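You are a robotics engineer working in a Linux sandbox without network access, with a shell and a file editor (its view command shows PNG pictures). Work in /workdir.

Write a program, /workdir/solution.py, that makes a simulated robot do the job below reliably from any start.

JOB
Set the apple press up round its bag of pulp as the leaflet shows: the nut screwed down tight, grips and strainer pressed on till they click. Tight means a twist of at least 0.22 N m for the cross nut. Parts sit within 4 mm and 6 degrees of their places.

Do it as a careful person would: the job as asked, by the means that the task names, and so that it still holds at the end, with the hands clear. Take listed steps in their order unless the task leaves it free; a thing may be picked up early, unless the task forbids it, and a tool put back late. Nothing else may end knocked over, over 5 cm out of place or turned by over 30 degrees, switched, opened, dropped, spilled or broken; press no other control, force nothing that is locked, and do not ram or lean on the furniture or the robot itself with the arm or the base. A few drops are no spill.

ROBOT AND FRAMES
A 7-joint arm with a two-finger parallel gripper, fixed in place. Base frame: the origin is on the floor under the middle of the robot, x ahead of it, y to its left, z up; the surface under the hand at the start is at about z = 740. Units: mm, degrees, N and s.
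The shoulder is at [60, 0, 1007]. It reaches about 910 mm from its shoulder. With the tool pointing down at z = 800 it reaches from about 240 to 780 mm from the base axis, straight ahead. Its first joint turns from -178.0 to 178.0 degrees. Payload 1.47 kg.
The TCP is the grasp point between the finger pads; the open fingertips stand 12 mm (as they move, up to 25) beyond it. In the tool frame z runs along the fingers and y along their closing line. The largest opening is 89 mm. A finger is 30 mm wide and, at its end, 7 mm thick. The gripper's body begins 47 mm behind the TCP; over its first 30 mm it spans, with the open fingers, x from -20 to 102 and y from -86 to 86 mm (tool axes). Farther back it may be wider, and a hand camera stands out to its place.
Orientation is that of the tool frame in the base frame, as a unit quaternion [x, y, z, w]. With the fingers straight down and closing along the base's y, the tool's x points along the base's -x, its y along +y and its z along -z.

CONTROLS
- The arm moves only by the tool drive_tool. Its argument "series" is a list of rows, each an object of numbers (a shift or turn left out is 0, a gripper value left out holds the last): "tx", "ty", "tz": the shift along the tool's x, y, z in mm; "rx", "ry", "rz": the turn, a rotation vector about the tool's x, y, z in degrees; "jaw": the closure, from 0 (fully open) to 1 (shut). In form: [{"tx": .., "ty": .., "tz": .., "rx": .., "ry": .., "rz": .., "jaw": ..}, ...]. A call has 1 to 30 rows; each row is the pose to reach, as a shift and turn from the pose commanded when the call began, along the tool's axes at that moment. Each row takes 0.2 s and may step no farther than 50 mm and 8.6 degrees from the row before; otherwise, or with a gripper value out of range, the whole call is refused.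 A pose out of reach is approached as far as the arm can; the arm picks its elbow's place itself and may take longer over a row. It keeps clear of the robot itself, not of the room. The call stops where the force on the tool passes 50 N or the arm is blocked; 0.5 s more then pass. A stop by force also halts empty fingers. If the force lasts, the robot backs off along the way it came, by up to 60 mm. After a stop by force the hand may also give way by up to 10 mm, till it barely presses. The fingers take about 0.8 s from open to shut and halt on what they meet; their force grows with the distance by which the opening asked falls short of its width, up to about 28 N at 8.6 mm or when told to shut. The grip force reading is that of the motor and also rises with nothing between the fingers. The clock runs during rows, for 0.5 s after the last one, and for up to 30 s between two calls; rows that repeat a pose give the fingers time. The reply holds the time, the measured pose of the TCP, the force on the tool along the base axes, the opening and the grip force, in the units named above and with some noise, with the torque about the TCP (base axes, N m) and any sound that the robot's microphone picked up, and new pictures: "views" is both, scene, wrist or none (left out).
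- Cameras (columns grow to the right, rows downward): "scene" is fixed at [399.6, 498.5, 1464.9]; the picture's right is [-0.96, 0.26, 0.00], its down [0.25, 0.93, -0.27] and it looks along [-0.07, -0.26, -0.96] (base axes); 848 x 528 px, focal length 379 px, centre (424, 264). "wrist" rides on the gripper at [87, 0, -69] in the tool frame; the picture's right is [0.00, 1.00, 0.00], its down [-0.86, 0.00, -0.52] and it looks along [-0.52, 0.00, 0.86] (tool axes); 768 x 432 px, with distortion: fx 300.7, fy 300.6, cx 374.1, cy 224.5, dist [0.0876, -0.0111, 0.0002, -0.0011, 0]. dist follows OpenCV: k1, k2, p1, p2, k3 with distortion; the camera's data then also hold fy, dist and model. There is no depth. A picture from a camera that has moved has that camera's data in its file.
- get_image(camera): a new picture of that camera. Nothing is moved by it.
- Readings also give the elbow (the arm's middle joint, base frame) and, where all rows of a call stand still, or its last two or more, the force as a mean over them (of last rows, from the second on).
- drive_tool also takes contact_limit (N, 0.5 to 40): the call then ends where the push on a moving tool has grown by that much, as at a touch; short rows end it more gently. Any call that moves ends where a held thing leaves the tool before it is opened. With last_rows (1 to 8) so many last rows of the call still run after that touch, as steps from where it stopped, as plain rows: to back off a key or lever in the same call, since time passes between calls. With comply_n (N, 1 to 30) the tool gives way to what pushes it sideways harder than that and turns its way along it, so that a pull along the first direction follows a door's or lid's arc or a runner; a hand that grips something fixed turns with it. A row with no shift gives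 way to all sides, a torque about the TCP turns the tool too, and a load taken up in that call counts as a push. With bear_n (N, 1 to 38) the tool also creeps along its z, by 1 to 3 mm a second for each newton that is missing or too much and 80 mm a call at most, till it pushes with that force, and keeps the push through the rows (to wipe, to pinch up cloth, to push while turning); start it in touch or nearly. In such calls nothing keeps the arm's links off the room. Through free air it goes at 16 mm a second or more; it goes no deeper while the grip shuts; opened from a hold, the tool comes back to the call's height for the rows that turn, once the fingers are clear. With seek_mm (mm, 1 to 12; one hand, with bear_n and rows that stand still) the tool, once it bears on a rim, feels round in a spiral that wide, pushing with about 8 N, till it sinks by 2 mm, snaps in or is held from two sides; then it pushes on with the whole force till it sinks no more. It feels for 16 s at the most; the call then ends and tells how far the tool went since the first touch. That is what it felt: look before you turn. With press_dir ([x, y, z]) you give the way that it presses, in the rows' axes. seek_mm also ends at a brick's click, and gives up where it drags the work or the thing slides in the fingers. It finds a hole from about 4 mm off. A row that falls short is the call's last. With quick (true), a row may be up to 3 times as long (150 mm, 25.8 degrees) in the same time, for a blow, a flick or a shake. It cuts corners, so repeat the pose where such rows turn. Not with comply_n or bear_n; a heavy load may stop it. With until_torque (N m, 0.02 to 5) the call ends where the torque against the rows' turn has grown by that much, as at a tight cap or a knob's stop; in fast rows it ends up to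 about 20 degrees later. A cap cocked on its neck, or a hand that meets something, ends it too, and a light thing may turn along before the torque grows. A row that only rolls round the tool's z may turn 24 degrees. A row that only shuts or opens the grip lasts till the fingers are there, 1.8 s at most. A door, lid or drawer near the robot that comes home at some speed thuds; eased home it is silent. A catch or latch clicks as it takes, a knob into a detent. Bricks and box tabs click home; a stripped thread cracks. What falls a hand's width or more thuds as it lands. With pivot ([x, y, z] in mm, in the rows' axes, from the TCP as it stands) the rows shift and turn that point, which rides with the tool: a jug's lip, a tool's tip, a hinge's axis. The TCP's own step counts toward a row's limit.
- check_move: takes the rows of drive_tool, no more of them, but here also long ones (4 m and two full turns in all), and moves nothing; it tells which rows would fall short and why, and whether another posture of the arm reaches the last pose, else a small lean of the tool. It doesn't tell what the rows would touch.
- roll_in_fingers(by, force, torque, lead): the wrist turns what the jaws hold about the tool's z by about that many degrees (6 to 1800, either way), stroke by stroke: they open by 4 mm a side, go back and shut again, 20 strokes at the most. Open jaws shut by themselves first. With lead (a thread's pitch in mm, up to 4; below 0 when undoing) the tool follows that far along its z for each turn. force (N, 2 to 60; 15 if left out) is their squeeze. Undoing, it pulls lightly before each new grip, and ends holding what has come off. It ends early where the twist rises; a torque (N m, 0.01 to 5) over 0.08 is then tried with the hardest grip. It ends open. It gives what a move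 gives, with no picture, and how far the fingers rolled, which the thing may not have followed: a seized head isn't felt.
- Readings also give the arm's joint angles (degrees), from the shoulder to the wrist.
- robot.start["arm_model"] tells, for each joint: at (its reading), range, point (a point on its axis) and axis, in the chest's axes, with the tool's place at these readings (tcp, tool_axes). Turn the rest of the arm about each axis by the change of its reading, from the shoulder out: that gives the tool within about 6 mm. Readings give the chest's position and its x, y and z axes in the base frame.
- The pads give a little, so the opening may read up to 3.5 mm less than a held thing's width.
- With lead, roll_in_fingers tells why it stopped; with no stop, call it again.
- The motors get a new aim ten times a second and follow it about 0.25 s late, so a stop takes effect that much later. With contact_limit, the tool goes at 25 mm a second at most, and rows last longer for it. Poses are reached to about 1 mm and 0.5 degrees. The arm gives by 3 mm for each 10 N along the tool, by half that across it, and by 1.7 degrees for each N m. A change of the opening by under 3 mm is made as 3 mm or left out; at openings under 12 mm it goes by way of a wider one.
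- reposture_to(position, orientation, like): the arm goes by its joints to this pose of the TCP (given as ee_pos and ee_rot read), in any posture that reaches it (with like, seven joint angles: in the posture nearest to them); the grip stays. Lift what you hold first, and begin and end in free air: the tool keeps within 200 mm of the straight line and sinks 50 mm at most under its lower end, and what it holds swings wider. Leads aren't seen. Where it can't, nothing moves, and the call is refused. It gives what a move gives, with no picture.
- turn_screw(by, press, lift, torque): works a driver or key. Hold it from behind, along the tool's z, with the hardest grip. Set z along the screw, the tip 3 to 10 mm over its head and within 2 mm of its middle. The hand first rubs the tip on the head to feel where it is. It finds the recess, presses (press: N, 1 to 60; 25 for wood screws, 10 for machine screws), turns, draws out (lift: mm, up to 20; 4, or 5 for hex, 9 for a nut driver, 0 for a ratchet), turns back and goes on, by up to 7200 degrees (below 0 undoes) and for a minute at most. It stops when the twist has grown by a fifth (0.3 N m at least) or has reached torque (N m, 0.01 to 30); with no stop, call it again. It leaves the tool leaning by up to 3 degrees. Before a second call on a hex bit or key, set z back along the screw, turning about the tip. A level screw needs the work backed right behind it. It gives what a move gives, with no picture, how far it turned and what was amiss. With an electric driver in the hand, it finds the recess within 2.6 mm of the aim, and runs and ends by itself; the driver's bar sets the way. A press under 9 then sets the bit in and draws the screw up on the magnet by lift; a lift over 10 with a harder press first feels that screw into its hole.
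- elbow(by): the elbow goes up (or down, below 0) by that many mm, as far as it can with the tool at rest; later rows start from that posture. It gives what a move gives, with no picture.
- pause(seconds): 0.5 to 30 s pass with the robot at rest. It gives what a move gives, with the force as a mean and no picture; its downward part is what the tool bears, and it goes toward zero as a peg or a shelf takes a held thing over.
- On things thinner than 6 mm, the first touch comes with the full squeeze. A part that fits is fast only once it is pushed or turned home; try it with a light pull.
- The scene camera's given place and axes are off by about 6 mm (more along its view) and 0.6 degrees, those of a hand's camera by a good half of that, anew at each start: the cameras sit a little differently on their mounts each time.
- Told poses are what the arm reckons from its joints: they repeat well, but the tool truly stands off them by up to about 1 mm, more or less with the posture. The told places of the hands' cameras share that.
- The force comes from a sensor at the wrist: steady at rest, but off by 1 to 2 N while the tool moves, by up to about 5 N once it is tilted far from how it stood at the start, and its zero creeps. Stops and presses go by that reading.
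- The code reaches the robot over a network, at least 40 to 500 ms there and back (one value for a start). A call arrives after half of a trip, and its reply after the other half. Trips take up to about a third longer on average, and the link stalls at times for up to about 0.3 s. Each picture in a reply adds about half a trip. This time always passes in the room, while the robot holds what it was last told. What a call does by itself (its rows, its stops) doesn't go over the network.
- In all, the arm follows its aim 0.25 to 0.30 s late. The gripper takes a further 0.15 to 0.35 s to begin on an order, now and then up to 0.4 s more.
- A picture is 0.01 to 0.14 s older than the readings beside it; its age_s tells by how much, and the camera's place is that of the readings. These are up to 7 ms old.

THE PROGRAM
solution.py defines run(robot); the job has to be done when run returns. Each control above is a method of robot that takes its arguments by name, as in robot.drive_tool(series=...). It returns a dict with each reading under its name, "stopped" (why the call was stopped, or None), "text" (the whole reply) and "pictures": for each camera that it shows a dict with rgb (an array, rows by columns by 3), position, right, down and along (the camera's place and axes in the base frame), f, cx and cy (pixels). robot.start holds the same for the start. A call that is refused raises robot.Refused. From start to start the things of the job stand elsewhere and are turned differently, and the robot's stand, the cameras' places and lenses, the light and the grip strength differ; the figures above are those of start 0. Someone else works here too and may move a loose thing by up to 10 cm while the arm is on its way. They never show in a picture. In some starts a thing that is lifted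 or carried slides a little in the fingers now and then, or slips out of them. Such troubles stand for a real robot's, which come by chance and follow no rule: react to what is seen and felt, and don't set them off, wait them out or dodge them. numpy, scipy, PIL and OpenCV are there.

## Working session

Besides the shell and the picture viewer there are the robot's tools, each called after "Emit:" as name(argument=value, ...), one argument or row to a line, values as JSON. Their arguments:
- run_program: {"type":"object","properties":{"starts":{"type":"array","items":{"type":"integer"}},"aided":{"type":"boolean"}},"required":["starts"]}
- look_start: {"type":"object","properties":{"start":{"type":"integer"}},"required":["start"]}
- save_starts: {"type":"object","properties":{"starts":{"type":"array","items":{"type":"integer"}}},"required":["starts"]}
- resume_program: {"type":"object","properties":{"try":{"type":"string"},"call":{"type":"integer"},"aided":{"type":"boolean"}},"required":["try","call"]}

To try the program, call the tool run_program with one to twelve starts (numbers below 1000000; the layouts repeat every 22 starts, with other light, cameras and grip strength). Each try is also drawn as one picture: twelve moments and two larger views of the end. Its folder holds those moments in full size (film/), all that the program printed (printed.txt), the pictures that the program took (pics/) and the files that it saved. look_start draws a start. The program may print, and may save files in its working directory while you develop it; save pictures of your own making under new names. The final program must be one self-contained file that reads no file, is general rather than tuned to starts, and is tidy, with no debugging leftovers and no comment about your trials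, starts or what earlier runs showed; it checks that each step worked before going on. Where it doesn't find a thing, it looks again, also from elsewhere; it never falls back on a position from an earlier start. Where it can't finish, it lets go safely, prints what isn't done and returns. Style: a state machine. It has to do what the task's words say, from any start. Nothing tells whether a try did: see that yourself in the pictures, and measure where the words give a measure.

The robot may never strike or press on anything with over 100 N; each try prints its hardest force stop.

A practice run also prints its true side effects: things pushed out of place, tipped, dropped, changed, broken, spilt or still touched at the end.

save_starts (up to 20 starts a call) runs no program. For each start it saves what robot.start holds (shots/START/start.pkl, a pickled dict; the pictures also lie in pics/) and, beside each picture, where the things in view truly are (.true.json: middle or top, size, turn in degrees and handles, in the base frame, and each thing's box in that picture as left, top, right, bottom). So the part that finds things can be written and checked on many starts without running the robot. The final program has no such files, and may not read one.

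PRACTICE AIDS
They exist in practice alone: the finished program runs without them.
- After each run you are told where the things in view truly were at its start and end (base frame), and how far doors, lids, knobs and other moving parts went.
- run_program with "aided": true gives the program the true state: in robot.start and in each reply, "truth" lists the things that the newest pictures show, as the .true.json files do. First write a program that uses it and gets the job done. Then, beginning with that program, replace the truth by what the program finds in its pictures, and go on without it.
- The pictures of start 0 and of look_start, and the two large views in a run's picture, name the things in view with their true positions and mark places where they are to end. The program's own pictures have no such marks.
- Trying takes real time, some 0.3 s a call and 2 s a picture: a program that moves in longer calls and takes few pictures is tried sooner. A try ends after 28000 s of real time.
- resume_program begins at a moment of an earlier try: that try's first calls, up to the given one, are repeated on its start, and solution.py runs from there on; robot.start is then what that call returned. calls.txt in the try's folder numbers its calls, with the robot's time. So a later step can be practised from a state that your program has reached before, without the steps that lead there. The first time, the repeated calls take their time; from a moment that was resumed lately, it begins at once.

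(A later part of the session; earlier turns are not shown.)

```bash
cd /workdir; cat src/h_job.py
```

```text
# ---------------------------------------------------------------- the job

NEAR_PRESS = np.array([2.0, 2.0, 1.0, 0.15, 0.15, 0.3])
SLIDES = (4, 8, 12, -5)
SLIPS = [shift(x) for x in (3, -3, 6, -6)] + [turn(y=angle) for angle in (9, -9, 20, -20)]
HOPS = [(0, 0), (1.4, 0), (-1.4, 0), (0, 1.4), (0, -1.4), (2, 2), (-2, -2), (2, -2), (-2, 2)]
ON_THREAD = np.array([1.5, 1.5, 5.0, 0.5, 0.5, 6.0])
WRIST_END, CRANK, TIGHT, FIRMEST = 168.0, 46.0, 0.38, 44.0


class Job:
    """A state machine: each state is a method that returns the next state."""
    TRIES = 16

    def __init__(self, robot):
        self.robot, self.arm = robot, Arm(robot)
        self.site = self.planner = self.move = None
        self.steps, self.tries, self.shunned = list(LEAFLET), 0, []
        self.held = self.hold = self.first_hold = self.grasped_at = self.planned_in = self.placed = self.last_seen = None
        self.drift, self.trail, self.fastened, self.tight_at = np.eye(4), [], False, 0.0

    @property
    def step(self):
        return self.steps[0]

    @property
    def frame(self):
        return self.step.frame(self.site.assembly)

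    def run(self):
        state = self.survey
        while state:
            try:
                state = state()
            except (Trouble, self.robot.Refused) as trouble:
                print(f"{self.steps[0].kind if self.steps else 'end'}: {trouble}")
                state = self.recover if self.steps else None

    # ---- moving and looking

    def is_clear(self, tool):
        """Whether the hand and what it holds have room at a tool pose."""
        moving = [(finger_shape(self.arm.opening), tool), (HAND, tool)] + ([(self.held.shape, tool @ self.hold)] if self.held else [])
        standing = self.site.things(self.held) + self.site.bounds if self.site else []
        return all(gap(one, other) > 10 for one in moving for other in standing)

    def can_stand(self, tool, opening):
        """Whether the arm reaches a pose, and has ample room there and above it."""
        joints, reached = self.arm.kinematics.solve(tool)
        return reached[0] and (self.planner is None or self.planner.clearance([tool], opening, joints[0]) > 10)

    def travel(self, goal, opening=None):
        """Carries the hand and what it holds over everything on the bench to a pose."""
        points = [finger_shape(0).corners, HAND.corners]
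        if self.held:
            points.append(apply(self.hold, self.held.shape.corners))
        hang = max(-(np.vstack(points) @ pose[2, :3]).min() for pose in (self.arm.aim, goal))
        tops = [apply(pose, shape.corners)[:, 2].max() for shape, pose in self.site.fitted] if self.site else []
        self.arm.travel(goal, max([BENCH_Z + SPINDLE_Z, *tops]) + 60 + hang, self.is_clear, opening)

    def views_of(self, point, sides, distance):
        """Pictures of a point from these sides of the way to it, as far as the arm gets there."""
        pictures, way = [], bearing(point - self.arm.kinematics.shoulder)
        for side in sides:
            views = [viewpoint(point, way + side, pitch, distance) for pitch in (31 if side == 180 else 0, 15, 40, 52)]
            for view in [view for view in views if self.can_stand(view, MAX_OPENING)][:1]:
                self.travel(view, MAX_OPENING)
                pictures.append(self.arm.look())
        return pictures

    def sweep(self, aside=0.0):
        """Pictures of the whole bench, which the scene camera tells the direction of."""
        arm, shoulder = self.arm, self.arm.kinematics.shoulder
        scene = Picture(self.robot.get_image(camera="scene")["pictures"]["scene"], Camera())
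        bench = scene.on_level(np.argwhere(scene.colours[::4, ::4] == BENCH)[:, ::-1] * 4, BENCH_Z) - shoulder
        ways = bearing(bench[length(bench[:, :2]) < 900].T)
        ways = (np.mean(np.percentile(ways, [2, 98])) if len(ways) > 50 else 0) + aside + np.arange(-60, 61, 30)
        pictures = []
        for way in ways if bearing(arm.pose[:3, 3] - shoulder) < ways.mean() else ways[::-1]:
            self.travel(shift(*shoulder[:2]) @ turn(z=way) @ shift(470, 0, BENCH_Z + 420) @ tool_down(180, 32), MAX_OPENING)
            pictures.append(arm.look())
        return pictures

    def read_hold(self, picture):
        """Measures how the part sits in the fingers: as it was grasped, as it was last seen, slid or swung."""
        part, tool, others = self.held, self.arm.pose, self.seen_things(self.held)
        pads, last = tool @ shift(z=fingertip(self.move.width) - 8), tool @ self.hold
        down = -unit(UP - tool[2, 1] * tool[:3, 1])
        guesses = [(0, tool @ self.first_hold, WIDE), (0.03, last, COARSE[1:])]
        guesses += [(0.03, last, WIDE)] * (self.hold is not self.first_hold)
        guesses += [(0.05, shift(*slide * down) @ last, WIDE) for slide in SLIDES]
        guesses += [(0.06, pads @ slip @ inverse(pads) @ last, COARSE[1:]) for slip in SLIPS]
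        rating, kk = -1, 0
        for cost, guess, rounds in guesses:
            if rating < 0.6 or cost < 0.06:
                pose = in_fingers(part.shape, guess, pads, picture, rounds + FINE, others)
                merit = support(part.shape, pose, [picture], others) - cost
                kk = cost if merit > rating else kk
                rating, part.pose = (merit, pose) if merit > rating else (rating, part.pose)
        self.log("hold", rating, kk, as_vector(inverse(pads) @ part.pose @ inverse(self.first_hold) @ inverse(tool) @ pads))
        if rating < 0.25:
            raise Trouble("it isn't seen in the fingers")
        self.hold = inverse(tool) @ part.pose

    def has_hold(self):
        return self.arm.opening > max(self.move.width - 5.5, 0.6)

    def check_hold(self):
        if not self.has_hold():
            raise Trouble("it left the fingers")

    def seen_things(self, *but):
        """The things of the site where the latest picture of the press has them."""
        return [(shape, self.drift @ pose) for shape, pose in self.site.things(*but)]

    def read_press(self, picture, part):
        """Measures how far the press stands from where the arm, in this posture, takes it to be."""
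        frame, self.site.spindle.pose = self.site.press.pose @ shift(z=BAG_Z), self.site.press.pose
        self.drift = fit([thing for thing in self.site.assembly if thing is not part], [picture], NEAR_PRESS, frame,
                         WIDE[1:] + FINE, [(part.shape, self.drift @ part.pose)])
        self.log("press", as_vector(inverse(frame) @ self.drift @ frame))

    def read_part(self, part):
        """Measures a part at the press in a new picture, and tells how well the picture bears it out."""
        picture = self.arm.look()
        self.read_press(picture, part)
        others, guesses, spread = self.seen_things(part), [self.drift @ part.pose], LOOSE
        if part.kind == "nut" and self.step.kind == "nut" and length((part.pose - self.site.spindle.pose)[:2, 3]) < 5:
            guesses = [self.drift @ self.site.spindle.pose @ shift(z=NUT_Z + height) @ turn(z=angle)
                       for height in (0, 5, 10) for angle in range(0, 180, 6)]
            guesses, spread = sorted(guesses, key=lambda pose: -likeness(part.shape, pose, [picture], others))[:4], ON_THREAD
        poses = [refine(part.shape, guess, [picture], spread, WIDE[len(guesses) == 1:] + FINE, others) for guess in guesses]
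        rating, pose = max(((support(part.shape, pose, [picture], others), pose) for pose in poses), key=lambda pair: pair[0])
        part.pose = inverse(self.drift) @ pose
        self.site.refresh(self.step.concerned(self.site.assembly), picture, self.drift)
        return rating, picture

    def tool_for(self, pose):
        """The tool's pose that has the held part at this pose of the site."""
        return self.drift @ pose @ inverse(self.hold)

    def rise(self, height):
        """Goes straight up, gently at first, as far as the arm reaches."""
        poses = [shift(z=z) @ self.arm.aim for z in (3, 8, 16, 30, 50, 80, height) if z <= height]
        reached = self.arm.kinematics.solve(poses)[1]
        self.arm.follow([pose for k, pose in enumerate(poses) if k < 4 or reached[k]])

    def log(self, *values):
        pass

    # ---- states

    def survey(self):
        arm, sweep = self.arm, self.sweep(15 * (self.tries % 3) * (-1) ** self.tries)
        sight_fingers(sweep, arm.pose, arm.opening)
        view = TopView(sweep, shift(z=BENCH_Z), (-100, -700), (800, 700))
        rated = [best_fit("press", guess, sweep, []) for guess in view.guesses(SHAPES["press"], np.eye(4), 3)]
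        rating, press = max(rated, key=lambda pair: pair[0], default=(0, None))
        if rating < 0.3:
            raise Trouble("the press isn't in view")
        pictures = sweep + self.views_of(apply(press.pose, 90 * UP), (180, 265, 95, 20), 370)
        upright = shift(*press.pose[:3, 3]) @ turn(z=bearing(press.pose[:2, 0]))
        press.pose = fit([(press.shape, upright), (SHAPES["spindle"], upright)], pictures, (6, 6, 2, 0, 0, 3), upright,
                         COARSE[1:] + FINE + FINE, camera=arm.camera) @ upright
        if rate(press, pictures, []) < 0.55:
            raise Trouble("the press isn't seen well")
        self.site = Site(press, pictures, arm.kinematics.shoulder)
        self.site.search(STOCK, pictures)
        self.planner, self.tries = Planner(self.site, arm.kinematics), 0
        self.log("survey", as_vector(press.pose), as_vector(arm.camera.mount), [k for k in STOCK if self.site.missing(k)])
        return self.plan

    def plan(self):
        if not self.steps:
            return self.finish
        self.tries += 1
        if self.tries > self.TRIES:
            return self.give_up
        step = self.step
        parts = [thing for thing in self.site.loose if thing.kind == step.kind]
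        if not parts:
            raise Trouble("it isn't in view")
        self.placed = next((part for part in parts if step.has(part, self.frame, self.fastened)), None)
        if self.placed:
            self.travel(self.planner.view_of(self.placed), MAX_OPENING)
            return self.inspect
        misplaced = [part for part in parts if self.site.on_press(part)]
        self.move = self.planner.next_move(misplaced or parts, step.routes(self.frame), self.shunned)
        if self.move is None:
            self.site.loose = [thing for thing in self.site.loose if thing not in parts]
            raise Trouble("no grasp fits")
        self.planned_in = self.frame
        self.log("plan", step.kind, self.move.purpose, self.move.cost, self.move.part.centre, apply(self.move.tool, [0, 0, fingertip(self.move.width)]), self.move.tool[2, [0, 2]])
        return self.approach

    def approach(self):
        """Goes over the part and checks that it and its neighbours still lie as they were seen."""
        move, site, part = self.move, self.site, self.move.part
        ready, before = part.pose @ move.pick @ shift(z=-move.back), part.centre
        height = max(ready[2, 3] + 55, site.bench_z + 150)
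        hovers = [shift(z=height - pose[2, 3]) @ pose for pose in (ready @ shift(z=-back) for back in (60, 30, 0))]
        self.travel(next((pose for pose in hovers[:-1] if self.can_stand(pose, move.opening)), hovers[-1]), move.opening)
        self.drift = np.eye(4)
        if site.on_press(part):
            rating, picture = self.read_part(part)
        else:
            picture = self.arm.look()
            rating = site.find_again(part, picture)
        self.log("seen", rating, part.centre - before)
        if rating < Site.LIKELY:
            site.loose.remove(part)
        if site.review([picture], before) or rating < Site.LIKELY:
            self.last_seen = move.origin
            return self.search
        change = as_vector(inverse(move.origin) @ part.pose)
        return self.grasp if length(part.centre - before) < 9 and length(change[3:]) < 12 else self.plan

    def grasp(self):
        arm, move = self.arm, self.move
        goal = self.grasped_at = self.drift @ move.part.pose @ move.pick
        ready = goal @ shift(z=-move.back)
        arm.follow([shift(z=arm.aim[2, 3] - ready[2, 3]) @ ready, shift(z=50) @ ready])
        arm.settle(shift(z=42) @ ready, 0.8)
        if not arm.drive(arm.line(ready, 5) + arm.line(goal, 5, ready), contact_limit=5):
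            if length((arm.pose - goal)[:3, 3]) > 2.5:
                raise Trouble("the fingers met something on the way down")
            arm.move(shift(z=1) @ arm.aim)
        arm.set_opening(0)
        self.log("grasp", arm.opening, move.width, as_vector(inverse(self.grasped_at) @ arm.pose), arm.force)
        if not -4.5 < arm.opening - move.width < 2.5 or arm.opening < 0.6:
            raise Trouble("the fingers didn't close on it")
        self.hold = self.first_hold = inverse(move.tool)
        self.drift = np.eye(4)
        if move.purpose == TIP:
            return self.tip
        self.held = move.part
        return self.lift

    def tip(self):
        """Rolls the nut upright, with its weight on the bench."""
        arm, move = self.arm, self.move
        aside = self.grasped_at @ inverse(move.origin @ move.tool)
        rows, last = [], arm.aim
        for pose in move.route:
            rows += arm.line(aside @ pose @ move.tool, start=last)
            last = rows[-1]
        if not arm.drive(rows + [last], contact_limit=12):
            raise Trouble("it met something as it was tipped")
        self.log("tipped", arm.opening, arm.force, arm.torque)
        self.held = move.part
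        return self.release

    def lift(self):
        self.fastened, self.arm.heard = False, ""
        if not self.arm.move(shift(z=8) @ self.arm.aim, 4, contact_limit=15):
            self.check_hold()
            self.held = None
            raise Trouble("it is stuck")
        self.rise(110 if self.grasped_at[2, 3] < BENCH_Z + 220 else 60)
        self.log("lifted", self.arm.opening, self.arm.force, self.arm.torque)
        self.check_hold()
        self.read_hold(self.arm.look())
        return self.carry

    def carry(self):
        """Takes the part to the start of its route; if it has slid in the fingers, of a route that is still open."""
        move = self.move
        if self.has_slid():
            routes = self.step.routes(self.planned_in) if move.purpose == FIT else [move.route]
            move.route = self.planner.best_route(self.held, self.hold, move.width, routes)
            if move.route is None:
                raise Trouble("it has slid too far in the fingers")
            move.tool = inverse(self.hold)
        self.travel(shift(z=4) @ self.tool_for(move.route[0]))
        self.check_hold()
        return self.line_up

    def has_slid(self):
        slip = as_vector(self.hold @ self.move.tool)
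        return length(slip[:3]) > 4 or length(slip[3:]) > 4

    def line_up(self):
        """Takes the part along its route to just over its place, measuring on the way."""
        arm, move = self.arm, self.move
        for k in range(len(move.route) - 1):
            if k and not arm.move(self.tool_for(move.route[k]), 5, contact_limit=5):
                raise Trouble("it met something on the way in")
            if k == 0 or move.route[k][2, 3] < move.route[k - 1][2, 3] - 1:
                self.centre_on(k)
            self.trail.append(arm.aim)
        return self.lower

    def centre_on(self, k):
        """Brings the held part to a pose of its route by what the pictures show of it and of what it has to meet."""
        arm, move, site = self.arm, self.move, self.site
        for _ in range(3):
            before, picture = self.tool_for(move.route[k]), arm.look()
            self.read_hold(picture)
            if move.purpose == FIT:
                self.held.pose = inverse(self.drift) @ self.held.pose
                self.read_press(picture, self.held)
                self.held.pose = inverse(self.drift) @ arm.pose @ self.hold
                site.refresh(self.step.concerned(site.assembly), picture, self.drift)
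                move.route = [self.frame @ inverse(self.planned_in) @ pose for pose in move.route]
                self.log("frame", as_vector(inverse(site.press.pose) @ self.frame), as_vector(inverse(self.planned_in) @ self.frame))
                self.planned_in = self.frame
            if self.has_slid() and self.planner.best_route(self.held, self.hold, move.width, [move.route]) is None:
                raise Trouble("it has slid too far in the fingers")
            change = as_vector(inverse(before) @ self.tool_for(move.route[k]))
            arm.settle(self.tool_for(move.route[k]))
            self.check_hold()
            if length(change[:3]) < 3 and length(change[3:]) < 3:
                break

    def descend(self, aside, slack):
        """Lowers the part, shifted aside, till it touches.  Tells how far over its goal it then is."""
        arm, goal = self.arm, self.tool_for(self.move.route[-1])
        if self.move.purpose == FIT and self.step.gate:
            gate = self.step.frame(self.site.assembly, self.step.gate)
            over = shift(*aside) @ self.tool_for(gate @ inverse(self.frame) @ self.move.route[-1])
            way = [shift(z=arm.aim[2, 3] - goal[2, 3]) @ over] * 2
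            if not arm.drive(way + arm.line(shift(z=18) @ over, 1.5, way[0]), contact_limit=3.5):
                return arm.pose[2, 3] - goal[2, 3]
        goal = shift(*aside) @ goal
        way = [shift(z=arm.aim[2, 3] - goal[2, 3]) @ goal] * 2
        way += arm.line(shift(z=-5) @ goal, max(1.2, (way[0][2, 3] - goal[2, 3] + 5) / 27), way[0])
        arm.drive(way, contact_limit=3.5)
        return arm.pose[2, 3] - goal[2, 3]

    def lower(self):
        """Lowers the part till it touches.  If that comes too early, it measures again and tries beside:
        the way that a bevel pushes it, else round about."""
        arm, step, fitting = self.arm, self.step, self.move.purpose == FIT
        slack, hops, aside = step.slack if fitting else 4.0, iter(HOPS), np.zeros(2)
        for attempt in range(len(HOPS) + 1 if fitting else 2):
            if attempt:
                arm.move(shift(z=self.tool_for(self.move.route[-2])[2, 3] - arm.aim[2, 3]) @ arm.aim, 6)
                self.centre_on(-2)
            idle, height = arm.force, self.descend(aside, slack)
            self.check_hold()
            self.log("lowered", attempt, height, bool(arm.stopped), aside @ self.site.press.pose[:2, :2])
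            if fitting and height >= slack:
                height -= arm.pose[2, 3]
                if attempt and step.bearers in (BY_SPINDLE, BY_TRAY) and step.turns is ANY_TURN:
                    arm.bear([arm.aim] * 2, 8, seek_mm=4)
                else:
                    arm.drive([shift(z=-2) @ arm.aim] * 3)
                height += arm.pose[2, 3]
                self.log("pushed", height, (arm.force - idle) @ self.site.press.pose[:3, :3])
            if height < slack:
                return self.start_thread if step.kind == "nut" and fitting else self.release
            push = (arm.force - idle)[:2]
            aside = aside + 0.9 * unit(push) if length(push) > 1.4 and length(aside) < 3 else self.site.press.pose[:2, :2] @ next(hops, (0, 0))
        raise Trouble("it doesn't go into its place")

    def start_thread(self):
        """Gives the nut its first part of a turn, bearing on it lightly."""
        arm, centre = self.arm, (self.arm.aim @ self.hold)[:3, 3]
        angles = np.arange(6, min(180, WRIST_END - arm.joints[6]), 6)
        arm.bear([about(centre, turn(z=-angle)) @ arm.aim for angle in angles], 3, until_torque=0.3)
        self.log('started', 'z', (inverse(self.drift @ self.site.press.pose) @ arm.pose @ self.hold)[2, 3], 'j7', arm.joints[6], 'F', arm.force, 'T', arm.torque, arm.opening, arm.stopped)
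        return self.release

    def release(self):
        arm, part, move = self.arm, self.held, self.move
        part.pose, self.held, self.trail = inverse(self.drift) @ arm.pose @ self.hold, None, []
        arm.set_opening(move.width + 8)
        if abs(arm.aim[2, 1]) > 0.3 or move.purpose == TOPPLE:
            arm.move(arm.aim @ shift(z=-BACK), 8, opening=move.width + 14)
        self.rise(70 if arm.aim[2, 3] < BENCH_Z + 260 else 45)
        if move.purpose == FIT:
            self.placed, self.fastened = part, "snap" in arm.heard
            part.pose = shift(z=min(0, move.route[-1][2, 3] - part.pose[2, 3])) @ part.pose
            return self.inspect
        if move.purpose == TOPPLE:
            self.site.loose.remove(part)
            self.last_seen = part.pose
            return self.search
        part.pose = self.site.settled(part)
        return self.plan

    def inspect(self):
        """Checks that the part sits in its place, and goes on to fasten it or to the next step."""
        part, step, site = self.placed, self.step, self.site
        rating, picture = self.read_part(part)
        self.log("placed", rating, as_vector(inverse(self.frame @ step.seat_of(part, self.frame)) @ part.pose))
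        if rating < 0.4:
            site.loose.remove(part)
            raise Trouble("it isn't seen in its place")
        if not step.has(part, self.frame, self.fastened):
            self.placed, self.fastened = None, False
            return self.plan
        if step.proud and not self.fastened:
            return self.spin if part.kind == "nut" else self.press_home
        part.seat = step.seat_of(part, self.frame)
        if not step.proud:
            x, y, _ = apply(inverse(site.press.pose), part.centre) - apply(part.seat, part.shape.middle)
            yaw = bearing((inverse(site.press.pose @ part.seat) @ part.pose)[:2, 0])
            part.pose = site.press.pose @ shift(x, y) @ part.seat @ about(part.shape.middle, turn(z=yaw))
            site.refresh([part], picture, self.drift)
        site.loose.remove(part)
        site.fitted.append(part)
        self.steps.pop(0)
        self.move, self.placed, self.tries, self.shunned, self.fastened = None, None, 0, [], False
        if part.kind == "nut":
            self.tight_at = bearing(part.pose[:2, 0])
        if part.kind == "grip": self.log("nut back", wrap(bearing(site.assembly[NUT].pose[:2, 0]) - self.tight_at))
        if part.kind == "grip" and wrap(bearing(site.assembly[NUT].pose[:2, 0]) - self.tight_at) > 5:
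            return self.spin
        return self.plan

    def crank(self, angle):
        """The tool's pose that has the shut fingertips beside the nut's hub, in this direction from it."""
        point = apply(self.drift @ self.site.spindle.pose, (NUT_Z + 10) * UP) + CRANK * turn(z=angle)[:3, 0]
        return shift(*point) @ tool_down(bearing(self.site.press.centre - self.arm.kinematics.shoulder) + 180) @ shift(z=-fingertip(0))

    def twist(self, idle):
        """The tool's twist on the nut in N m, from how its readings differ from the idle ones."""
        arm = self.arm
        lever = (arm.pose - self.drift @ self.site.spindle.pose)[:3, 3] / 1000
        return arm.torque[2] - idle[1][2] + np.cross(lever, arm.force - idle[0])[2]

    def spin(self):
        """Pushes the nut round by its bar with the shut fingers, slowly as it gets stiff, till it is tight."""
        arm, nut = self.arm, self.placed or self.site.assembly[NUT]
        angle = first = bearing(nut.pose[:2, 0]) + 90
        self.travel(shift(z=50) @ self.crank(angle), 0)
        if not arm.move(self.crank(angle), 5, contact_limit=4):
            raise Trouble("the fingers met something on the way down")
        arm.rest()
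        idle, wary = (arm.force, arm.torque), 0
        while self.twist(idle) < TIGHT:
            if first - angle > 10 * 360:
                raise Trouble("the thread doesn't take it")
            if wary > 0 or self.twist(idle) > 0.12:
                angle, wary = angle - 3, wary - 1
                arm.drive([self.crank(angle)] * 3)
            else:
                stopped = not arm.drive([self.crank(angle - 10 * k) for k in range(1, 16)], contact_limit=5)
                angle += wrap(bearing((arm.aim - self.drift @ self.site.spindle.pose)[:2, 3]) - angle)
                wary = 6 * stopped
            self.log('spin', first - angle, self.twist(idle), arm.force - idle[0], bool(arm.stopped))
        arm.drive([self.crank(angle + back) for back in (5, 10, 15, 20, 25)])
        self.rise(50)
        arm.set_opening(60)
        if self.placed:
            self.fastened = True
            return self.inspect
        self.site.refresh([nut], arm.look(), self.drift)
        self.tight_at = bearing(nut.pose[:2, 0])
        return self.plan

    def press_home(self):
        """Presses on the part with the shut fingers, harder step by step, till it clicks."""
        arm, part = self.arm, self.placed
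        tool = self.planner.pressing(apply(part.pose, part.shape.high[2] * UP))
        self.travel(shift(z=35) @ tool, 0)
        self.read_press(arm.look(), part)
        tool = self.drift @ tool
        arm.settle(shift(z=6) @ tool)
        idle, arm.heard = arm.force, ""
        if arm.move(shift(z=-5) @ tool, 1.2, contact_limit=4) or arm.pose[2, 3] - tool[2, 3] > 4:
            raise Trouble("the fingers didn't come down on it")
        self.log("touch", (arm.pose - tool)[:3, 3], arm.force)
        while "snap" not in arm.heard and arm.force[2] - idle[2] < FIRMEST:
            sideways = 0.2 * (arm.force - idle)[:2]
            if not arm.drive([shift(*sideways, -2) @ arm.aim] * 2) or length((arm.pose - tool)[:3, 3]) > 7:
                raise Trouble("the fingers slid off it")
        self.log("pushed", (arm.aim - tool)[:3, 3], (arm.pose - tool)[:3, 3], arm.force, arm.heard)
        self.rise(70)
        arm.set_opening(50)
        self.fastened = True
        return self.inspect

    def recover(self):
        """Gets the hand empty and clear."""
        arm, trail = self.arm, self.trail
        self.tries, self.trail = self.tries + 1, []
        if self.tries > self.TRIES:
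            return self.give_up
        if self.site is None:
            return self.survey
        arm.rest(1.0)
        if self.move:
            self.shunned.append(self.move.tool)
        if self.held and self.has_hold():
            arm.follow([shift(z=max(0, pose[2, 3] - arm.aim[2, 3])) @ arm.aim for pose in trail[-1:]] + trail[::-1])
            return self.set_aside
        if self.held:
            self.held.pose = arm.pose @ self.hold
            self.site.loose.remove(self.held)
        if self.move and not self.placed:
            arm.set_opening(max(arm.opening + 8, self.move.width + 8))
        self.held = None
        self.rise(50)
        if self.placed or self.move:
            self.last_seen = (self.placed or self.move.part).pose
        return self.search

    def set_aside(self):
        """Finds a place to put the held part down: where it came from, else a free spot."""
        move, part, planner = self.move, self.held, self.planner
        back = [[shift(z=z) @ move.origin @ turn(z=yaw) for z in (50, 0)] for yaw in self.step.turns if move.origin[2, 2] > 0.99]
        choices = [back] if move.purpose == FIT and length((move.origin - self.site.press.pose)[:2, 3]) > 160 else []
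        choices += [planner.to_free_spots(part, [rest]) for rest in RESTS[part.kind][:2]]
        choices += [planner.to_free_spots(part, [grounded(part.shape, -(self.grasped_at @ self.hold)[2, :3])])]
        for routes in filter(None, choices):
            route = planner.best_route(part, self.hold, move.width, routes)
            if route:
                move.route, move.purpose, move.tool, self.drift = route, SHIFT, inverse(self.hold), np.eye(4)
                return self.carry
        return self.give_up

    def search(self):
        """Looks for what is missing: near where the trouble was, in its place, and then all over the bench."""
        site, step, last = self.site, self.step, self.last_seen
        self.move = self.placed = self.last_seen = None
        self.drift = np.eye(4)
        if last is not None:
            around = centre_of(SHAPES[step.kind], last)
            from_press = length((around - site.press.pose[:3, 3])[:2])
            around[2] = site.bench_z + (BAG_Z if from_press < 110 else 20)
            pictures = self.views_of(around, (180, 110, 250), 330)
            site.review(pictures, around)
            if site.missing(step.kind) and from_press < 250:
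                site.adopt(step.kind, [last, *step.seats(self.frame)], pictures, LOOSE)
            site.search(STOCK, pictures, around)
            site.search([step.kind], pictures, around, every_side=True)
        if site.missing(step.kind):
            pictures = self.sweep(15 * (self.tries % 3) * (-1) ** self.tries)
            site.search(STOCK, pictures)
            site.search([step.kind], pictures, every_side=True)
        self.log("searched", [(k, site.missing(k)) for k in STOCK if site.missing(k)])
        return self.plan

    def give_up(self):
        """Puts what the hand holds back where it was picked, lets go and goes up."""
        arm = self.arm
        try:
            if self.held and self.has_hold():
                self.travel(shift(z=60) @ self.grasped_at)
                arm.move(self.grasped_at, 3, contact_limit=4)
            arm.set_opening(arm.opening + 10)
            self.rise(80)
        except (Trouble, self.robot.Refused) as trouble:
            print(f"The hand couldn't be cleared: {trouble}")
        print("Not done:", ", ".join(step.kind for step in self.steps))

    def finish(self):
        self.arm.follow(self.arm.ascent(self.arm.aim, BENCH_Z + 440, self.is_clear), MAX_OPENING)
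        print("The press is set up.")


def run(robot):
    Job(robot).run()
```

```bash
cd /workdir; cat src/a_geometry.py src/b_parts.py
```

```text
"""Sets the apple press up round its bag of pulp, in the leaflet's order.

Lengths are in mm and angles in degrees; a pose is a 4 x 4 matrix in the base frame.
"""
import itertools

import cv2
import numpy as np
from scipy.spatial import ConvexHull
from scipy.spatial.transform import Rotation

BENCH_Z = 740.0
BENCH, WOOD, RED, GREEN, YELLOW, BLUE, DARK, WHITE, CLOTH, STEEL = range(10)


class Trouble(Exception):
    """A step didn't go as it should."""


# ---------------------------------------------------------------- poses

def shift(x=0.0, y=0.0, z=0.0):
    T = np.eye(4)
    T[:3, 3] = x, y, z
    return T


def turn(x=0.0, y=0.0, z=0.0):
    """The pose of a rotation vector."""
    T = np.eye(4)
    T[:3, :3] = cv2.Rodrigues(np.radians([x, y, z]))[0]
    return T


def nudge(v):
    return shift(*v[:3]) @ turn(*v[3:6])


def about(point, motion):
    """The motion, made about this point."""
    return shift(*point) @ motion @ shift(*-np.asarray(point))


def inverse(T):
    out = np.eye(4)
    out[:3, :3] = T[:3, :3].T
    out[:3, 3] = -T[:3, :3].T @ T[:3, 3]
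    return out


def apply(T, points):
    return np.asarray(points, float) @ T[:3, :3].T + T[:3, 3]


def as_vector(T):
    """The shift and rotation vector that nudge() turns into T."""
    return np.r_[T[:3, 3], Rotation.from_matrix(T[:3, :3]).as_rotvec(degrees=True)]


def length(v):
    return np.linalg.norm(v, axis=-1)


def unit(v):
    return v / np.maximum(length(v), 1e-9)[..., None]


def wrap(angle):
    return (angle + 180.0) % 360.0 - 180.0


def bearing(v):
    return np.degrees(np.arctan2(v[1], v[0]))


def angle_between(a, b):
    return np.degrees(np.arccos(np.clip(unit(a) @ unit(b), -1, 1)))


def blend(A, B, share):
    """The pose that share of the way from A to B."""
    return A @ nudge(as_vector(inverse(A) @ B) * share)


def nearest_on(way, point):
    """The pose on a way through poses that comes nearest to a point."""
    poses = []
    for A, B in zip(way, way[1:]):
        span = (B - A)[:3, 3]
        poses.append(blend(A, B, np.clip((point - A[:3, 3]) @ span / (span @ span + 1e-9), 0, 1)))
    return min(poses, key=lambda pose: length(pose[:3, 3] - point))


# ---------------------------------------------------------------- shapes

def arc(radius, first=0.0, last=360.0, centre=(0.0, 0.0)):
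    count = int(np.ceil(abs(last - first) / np.clip(55 / np.sqrt(radius), 5, 20)))
    a = np.radians(np.linspace(first, last, count + 1))
    return np.c_[np.cos(a), np.sin(a)] * radius + centre


def level(outline, z):
    return np.c_[outline, np.full(len(outline), float(z))]


def prism(outline, low, high):
    return np.r_[level(outline, low), level(outline, high)]


def box(xs, ys, zs):
    return np.array(list(itertools.product(xs, ys, zs)), float)


def lathe(*rings, centre=(0.0, 0.0)):
    """A convex turned body from (radius, height) pairs."""
    angles = np.radians(np.arange(0.5, 24, 1 if rings[0][0] < 20 else 0.5) * 15)
    circle = np.c_[np.cos(angles), np.sin(angles)]
    return np.vstack([level(circle * radius + centre, z) for radius, z in rings])


def sector(inner, outer, first, last, low, high):
    return prism(np.r_[arc(outer, first, last), arc(inner, first, last)[[0, -1]]], low, high)


def centroid(hull):
    inside = hull.points.mean(0)
    cones = hull.points[hull.simplices] - inside
    return inside + np.average(cones.sum(1) / 4, 0, np.abs(np.linalg.det(cones)))


class Shape:
    """A rigid thing made of convex solids, each (corners, colour), and of marks on its faces,
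    each (line, normal).  It knows its edges, what it hides and how far points are from it."""

    def __init__(self, solids, marks=(), step=3.0):
        hulls = [ConvexHull(corners) for corners, _ in solids]
        faces = [np.unique(hull.equations.round(5) + 0.0, axis=0) for hull in hulls]
        self.solids = [(hull.points[hull.vertices], colour) for hull, (_, colour) in zip(hulls, solids)]
        self.planes = np.vstack(faces).astype(np.float32)
        self.firsts = np.cumsum([0] + [len(f) for f in faces[:-1]])
        self.palette = sorted({colour for _, colour in solids} - {STEEL}) or [STEEL]
        self.corners = np.vstack([corners for corners, _ in self.solids])
        self.low, self.high = self.corners.min(0), self.corners.max(0)
        self.middle = (self.low + self.high) / 2
        self.radius = length(self.corners - self.middle).max()
        self.hull = ConvexHull(self.corners).equations
        self.balance = np.average([centroid(hull) for hull in hulls], 0, [hull.volume for hull in hulls])
        edges = [edge for hull, (_, colour) in zip(hulls, solids) for edge in self._edges(hull, colour)]
        edges += [(a, b, normal, normal, -1, True) for line, normal in marks for a, b in zip(line, line[1:])]
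        self._sample(edges, step)

    @staticmethod
    def _edges(hull, colour):
        for i, (triangle, neighbours) in enumerate(zip(hull.simplices, hull.neighbors)):
            for k, j in enumerate(neighbours):
                one, other = hull.equations[i, :3], hull.equations[j, :3]
                if i < j and one @ other < 0.99995:
                    a, b = hull.points[np.delete(triangle, k)]
                    yield a, b, one, other, colour, one @ other < 0.6

    def _sample(self, edges, step):
        rows = []
        for a, b, one, other, colour, sharp in edges:
            count = max(1, int(round(length(b - a) / step)))
            for share in (np.arange(count) + 0.5) / count:
                rows.append(np.r_[a + (b - a) * share, unit(b - a), one, other, colour, sharp])
        rows = np.array(rows)
        point, one, other = rows[:, 0:3], rows[:, 6:9], rows[:, 9:12]
        cosine = (one * other).sum(1, keepdims=True)
        bare = np.ones(len(rows), bool)
        for normal, away in ((one, other), (other, one)):
            bare &= self.distance(point + 0.2 * normal - 0.3 * unit(away - cosine * normal)) > 0
        rows = rows[bare]
        self.points, self.tangents = rows[:, 0:3], rows[:, 3:6]
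        self.normals = rows[:, 6:12].reshape(-1, 2, 3)
        self.colours, self.sharp = rows[:, 12].astype(int), rows[:, 13] > 0

    def distance(self, points):
        """A lower bound of each point's distance; below 0 inside."""
        height = points.astype(np.float32) @ self.planes[:, :3].T + self.planes[:, 3]
        return np.maximum.reduceat(height, self.firsts, axis=1).min(1)

    def first_hit(self, eye, points):
        """For the rays from the eye through the points: the share of the way at which each
        meets the shape (infinite if it doesn't), and the colour that it meets."""
        height = self.planes[:, :3] @ eye.astype(np.float32) + self.planes[:, 3]
        slope = (points - eye).astype(np.float32) @ self.planes[:, :3].T
        slope[slope == 0] = 1e-9
        share = -height / slope
        enter = np.maximum.reduceat(np.where(slope < 0, share, 0), self.firsts, axis=1)
        leave = np.minimum.reduceat(np.where(slope > 0, share, np.inf), self.firsts, axis=1)
        enter[enter >= leave] = np.inf
        return enter.min(1), np.array([colour for _, colour in self.solids])[enter.argmin(1)]


# ---------------------------------------------------------------- the press and its parts
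# A part's origin lies in its underside as assembled.  The press's origin is on the bench
# under the spindle, with the spout toward -x.

UP = np.array([0.0, 0.0, 1.0])
TRAY_Z, BAG_Z, SPINDLE_Z = 70.0, 150.0, 282.0
CRIB, PIN_Y, PEG_X, HUB_RADIUS, OUTLET_X, DISH_X = 38.0, 100.0, 58.0, 15.0, -138.7, -164.0


def ring(radius, z, centre=(0.0, 0.0), normal=UP):
    return level(arc(radius, centre=centre), z), normal


def press_shape():
    tray, rim = (TRAY_Z - 6, TRAY_Z), (TRAY_Z - 6, TRAY_Z + 12)
    solids = [(prism(arc(116.7), *tray), WHITE),
              (prism(arc(68), TRAY_Z, BAG_Z - 2), CLOTH),
              (box((-162, -110), (-25, 25), tray), WHITE),
              (box((-162, -159), (-25, 25), rim), WHITE),
              (box((-112.7, -108.7), (-33.7, 33.7), (0, 6)), DARK)]
    solids += [(sector(114, 117, a, a + 10.6, *rim), WHITE) for a in np.arange(32) * 10.5 - 168]
    marks = [ring(6.8, TRAY_Z, (OUTLET_X, 0))]
    for side, colour in ((1, GREEN), (-1, RED)):
        solids += [(box((-162, -113), (22 * side, 25 * side), rim), WHITE),
                   (box((-200, -110), (29.7 * side, 33.7 * side), (0, 6)), DARK),
                   (prism(arc(8.5, centre=(0, PIN_Y * side)), TRAY_Z, TRAY_Z + 20), WHITE)]
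        marks.append(ring(5.2, TRAY_Z + 20, (0, PIN_Y * side)))
        solids += [(sector(89.4, 100.2, a, a + 10, TRAY_Z - 1, TRAY_Z + 0.4) * [side, side, 1], colour)
                   for a in range(-60, 60, 10)]
    return Shape(solids, marks, step=5)


def feet_shape():
    return Shape([(apply(turn(z=a), corners), DARK) for a in (45, 135, 225, 315)
                  for corners in (box((112, 152), (-13, 13), (0, 10)), box((90, 128), (-8, 8), (5, 64)))], step=8)


def basket_shape(colour, lug_top):
    solids = [(sector(76.7, 84, 16.3 * k - 6.6, 16.3 * k + 6.6, 0, 105), WOOD) for k in range(-5, 6)]
    solids.append((box((71, 80), (-6.3, 6.3), (0, 105)), WOOD))
    solids += [(sector(84, 86, a, a + 11, low, low + 21), colour)
               for a in range(-88, 88, 11) for low in (15.5, 65.5)]
    marks = []
    for side in (1, -1):
        web = np.array([[4, 85.5], [22, 82.5], [6.8, 104.2], [4, 100]]) * [1, side]
        solids += [(lathe((8, lug_top - 10), (8, lug_top), centre=(0, PIN_Y * side)), colour),
                   (prism(web, lug_top - 10, lug_top), colour)]
        marks.append(ring(5.0, lug_top, (0, PIN_Y * side)))
    return Shape(solids, marks, step=4)


def notched_bar(reach, low, high, underneath):
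    """The solids and marks of a bar along x with two bevelled notches on top, and maybe underneath."""
    bevel, depth, half = 1.2, 4.0, (-11, 11)
    inner, outer, foot = CRIB - 11.5, CRIB + 11.5, low + bevel * underneath
    solids = [box((-reach, reach), half, (low + depth * underneath, high - depth))]
    solids += [np.r_[box((a, b), half, (foot, high - bevel)), box((a + bevel, b - bevel), half, (low, high))]
               for a, b in ((-reach, -outer), (-inner, inner), (outer, reach))]
    marks = []
    for side, (x, out) in itertools.product((1, -1), ((reach, 1), (outer, -1), (inner, 1))):
        base = (x + 0.05 * out, (foot if x == reach else high - depth) + 0.05, (out, 0, 0.5 * (x < reach)))
        for at, z, normal in ((x - bevel * out, high, UP), (x, high - bevel, (out, 0, 0.4)), base):
            marks.append((box((side * at,), half, (z,)), unit(np.multiply(normal, (side, 1, 1)))))
    return [(corners, WOOD) for corners in solids], marks


def half_plate_shape():
    batten, (solids, marks) = shift(CRIB) @ turn(z=90), notched_bar(55, 13.55, 36, False)
    solids = [(apply(batten, corners), WOOD) for corners, _ in solids] + [(box((7.3, 69.1), (-9, 9), (0, 13.6)), WOOD)]
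    solids += [(prism(np.r_[arc(74.4, 6.0, 89.3), [[0.9, 7.8]]] * [1, side], 0, 13.6), WOOD) for side in (1, -1)]
    return Shape(solids, [(apply(batten, line), batten[:3, :3] @ normal) for line, normal in marks])


def nut_shape():
    bar = np.r_[box((-68.6, 68.6), (-7.6, 7.6), (9.5, 17.8)), box((-68.6, 68.6), (-6.2, 6.2), (8.1, 19.2))]
    solids, marks = [(lathe((HUB_RADIUS, 0), (HUB_RADIUS, 24)), DARK), (bar, DARK)], [ring(6.6, 24), ring(6.6, 0, normal=-UP)]
    for centre in ((-PEG_X, 0), (PEG_X, 0)):
        solids.append((lathe((4.9, 18), (4.9, 37.8), (3.7, 39.8), centre=centre), STEEL))
        marks.append(ring(3.7, 39.9, centre))
    return Shape(solids, marks, step=2)


def dish_shape():
    angles = np.radians([90 * corner + a for corner in range(4) for a in (0.1, 30, 60, 89.9)])
    outward = np.c_[np.cos(angles), np.sin(angles)]
    profile = ((7.5, 0), (9.5, 2), (9.5, 42.9), (8.4, 44), (7.9, 44), (6.7, 42.8), (6.7, 3))
    ribs = np.stack([level(np.sign(outward) * [40.5, 18.5] + radius * outward, z) for radius, z in profile], 1)
    walls = [np.r_[one, other] for one, other in zip(ribs, np.roll(ribs, 1, 0))]
    return Shape([(corners, BLUE) for corners in (prism(ribs[:, 0, :2], 0, 3), *walls)])


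FEET = feet_shape()
RACK_HOLES, RACK_SEATS = (-55.0, 0.0, 55.0), {"pin": 4.0, "strainer": 31.0}
SHAPES = {
    "green half": basket_shape(GREEN, 76.0),
    "red half": basket_shape(RED, 86.8),
    "pin": Shape([(lathe((3.1, 0), (3.1, 80)), STEEL), (lathe((7.9, 79), (7.9, 97)), YELLOW),
                  (lathe((9.4, 96), (9.4, 100.5), (8, 102)), YELLOW)], step=2),
    "half plate": half_plate_shape(),
    "block": Shape(*notched_bar(60, 0, 24, True)),
    "thrust plate": Shape([(lathe((52, 0), (52, 7.8)), RED), (lathe((16.8, 7), (16.8, 26)), RED)],
                          [ring(7, 26), ring(7, 0, normal=-UP)]),
    "nut": nut_shape(),
    "grip": Shape([(lathe((12, 0), (12, 36), (10.5, 41), (6, 44)), YELLOW)], [ring(5.2, 0, normal=-UP)], step=2),
    "dish": dish_shape(),
    "strainer": Shape([(lathe((6.6, 0), (6.6, 13)), STEEL), (lathe((13.8, 12), (13.8, 36.5), (8, 41)), STEEL)], step=2),
    "rack": Shape([(box((-80, 80), (-18, 18), (0, 43)), WOOD)]),
    "press": press_shape(),
    "spindle": Shape([(lathe((5.8, BAG_Z - 3), (5.8, SPINDLE_Z - 2), (4, SPINDLE_Z)), STEEL)], step=2),
}


def grounded(shape, down):
    """The pose in which a shape touches a level at z = 0 with this direction of it down."""
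    pose = np.eye(4)
    pose[:3, :3] = Rotation.align_vectors([-UP], [down])[0].as_matrix()
    return shift(*-apply(pose, shape.middle)[:2], -apply(pose, shape.corners)[:, 2].min()) @ pose


def resting(shape, down):
    """The pose into which a shape rolls on a level at z = 0, if it is let go with this direction down."""
    down, hull = unit(np.array(down, float)), shape.hull
    for _ in range(250):
        lever = shape.corners[(shape.corners @ down).argmax()] - shape.balance
        down = unit(down - 0.01 * unit(lever - (lever @ down) * down))
    return grounded(shape, hull[(hull[:, :3] @ down).argmax(), :3])


# The sides on which a part may lie, the likely ones first.
BASKET_SIDES = [-UP, (1, 0, 0), (-1, 0, 0), UP]
SIDES = {"green half": BASKET_SIDES, "red half": BASKET_SIDES, "half plate": [-UP, UP, (-1, 0, 0.1)],
         "block": [-UP, (1, 0, 0), (0, 1, 0)], "thrust plate": [-UP, UP], "nut": [-UP, (0, 1, 0), UP],
         "grip": [-UP, (1, 0, 0), UP], "dish": [-UP, (1, 0, 0), (0, 1, 0), UP], "pin": [(1, 0, 0)], "strainer": [(1, 0, 0), UP]}
USUAL_SIDES = {"nut": 2, "grip": 2, "pin": 0, "strainer": 0}
RESTS = {kind: [resting(SHAPES[kind], side) for side in sides] for kind, sides in SIDES.items()}
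RESTS.update({kind: [np.eye(4)] for kind in ("rack", "press")})


class Thing:
    """A thing of the job and where it is; it unpacks as (shape, pose).  Once it is part of
    the assembly, its seat is where it is meant to be in the press's frame."""

    def __init__(self, kind, pose):
        self.kind, self.shape, self.pose, self.seat = kind, SHAPES[kind], pose, np.eye(4)

    def __iter__(self):
        return iter((self.shape, self.pose))

    @property
    def centre(self):
        return apply(self.pose, self.shape.middle)


# ---------------------------------------------------------------- the hand

MAX_OPENING = 89.0


def fingertip(opening):
    """How far the fingertips stand beyond the TCP."""
    return float(np.interp(opening, [0, 18, 27, 40, 54, 71, 89], [23.9, 24.8, 24.8, 23.9, 21.9, 18.1, 12]))


HAND = Shape([(np.r_[box((-20, 30), (-48, 48), (-47,)), box((-25, 31), (-52, 52), (-75, -100)),
                     box((-38, 38), (-50, 50), (-135, -160))], WHITE),
              (box((-39, 39), (-54, 39), (-160, -205)), WHITE),
              (box((-59, -24), (-26, 26), (-82, -124)), DARK),
              (apply(shift(93, 0, -79) @ turn(y=-31), box((-15, 15), (-15, 15), (-14, 8))), DARK),
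              (np.r_[box((36, 44), (-7, 7), (-120, -132)), box((80, 92), (-7, 7), (-82, -92))], DARK)], step=8)
# An open finger's outline as the hand camera sees it: lines with y counted from the pad, and the way out across each.
FINGER_OUTLINE = [((-14.2, 0, -22), (-14.2, 0, 5), (-1.5, 0, 0)), ((-9, 0, 11), (9, 0, 11), (0, -1, 0)),
                  ((14, 3.3, 12.3), (14, 6.3, 12.3), (0.9, 0, 0.5)), ((15, 7.8, 9), (15, 7.8, -3), (0, 1, 0)),
                  ((14, 9.55, -8), (14, 9.6, -24), (0, 1, 0))]
FINGER_SHAPES = {}


def finger_shape(opening):
    opening = int(round(opening))
    if opening not in FINGER_SHAPES:
        gap, tip, solids = opening / 2, fingertip(opening), []
        for side in (1, -1):
            def span(near, far):
                return side * (gap + near), side * (gap + far)
            solids += [(box((-15, 15), span(0, 7), (tip, tip - 38)), DARK),
                       (np.r_[box((-9, 9), span(6, 11), (tip - 6, tip - 30)),
                              box((-12, 12), span(6, 19), (tip - 36, tip - 50))], DARK),
                       (np.r_[box((-15, 15), span(2, 24), (tip - 42, tip - 50)),
                              box((-15, 15), span(-8, 47 - 0.05 * opening), (tip - 68, tip - 84))], DARK)]
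        FINGER_SHAPES[opening] = Shape(solids, step=4)
    return FINGER_SHAPES[opening]
```

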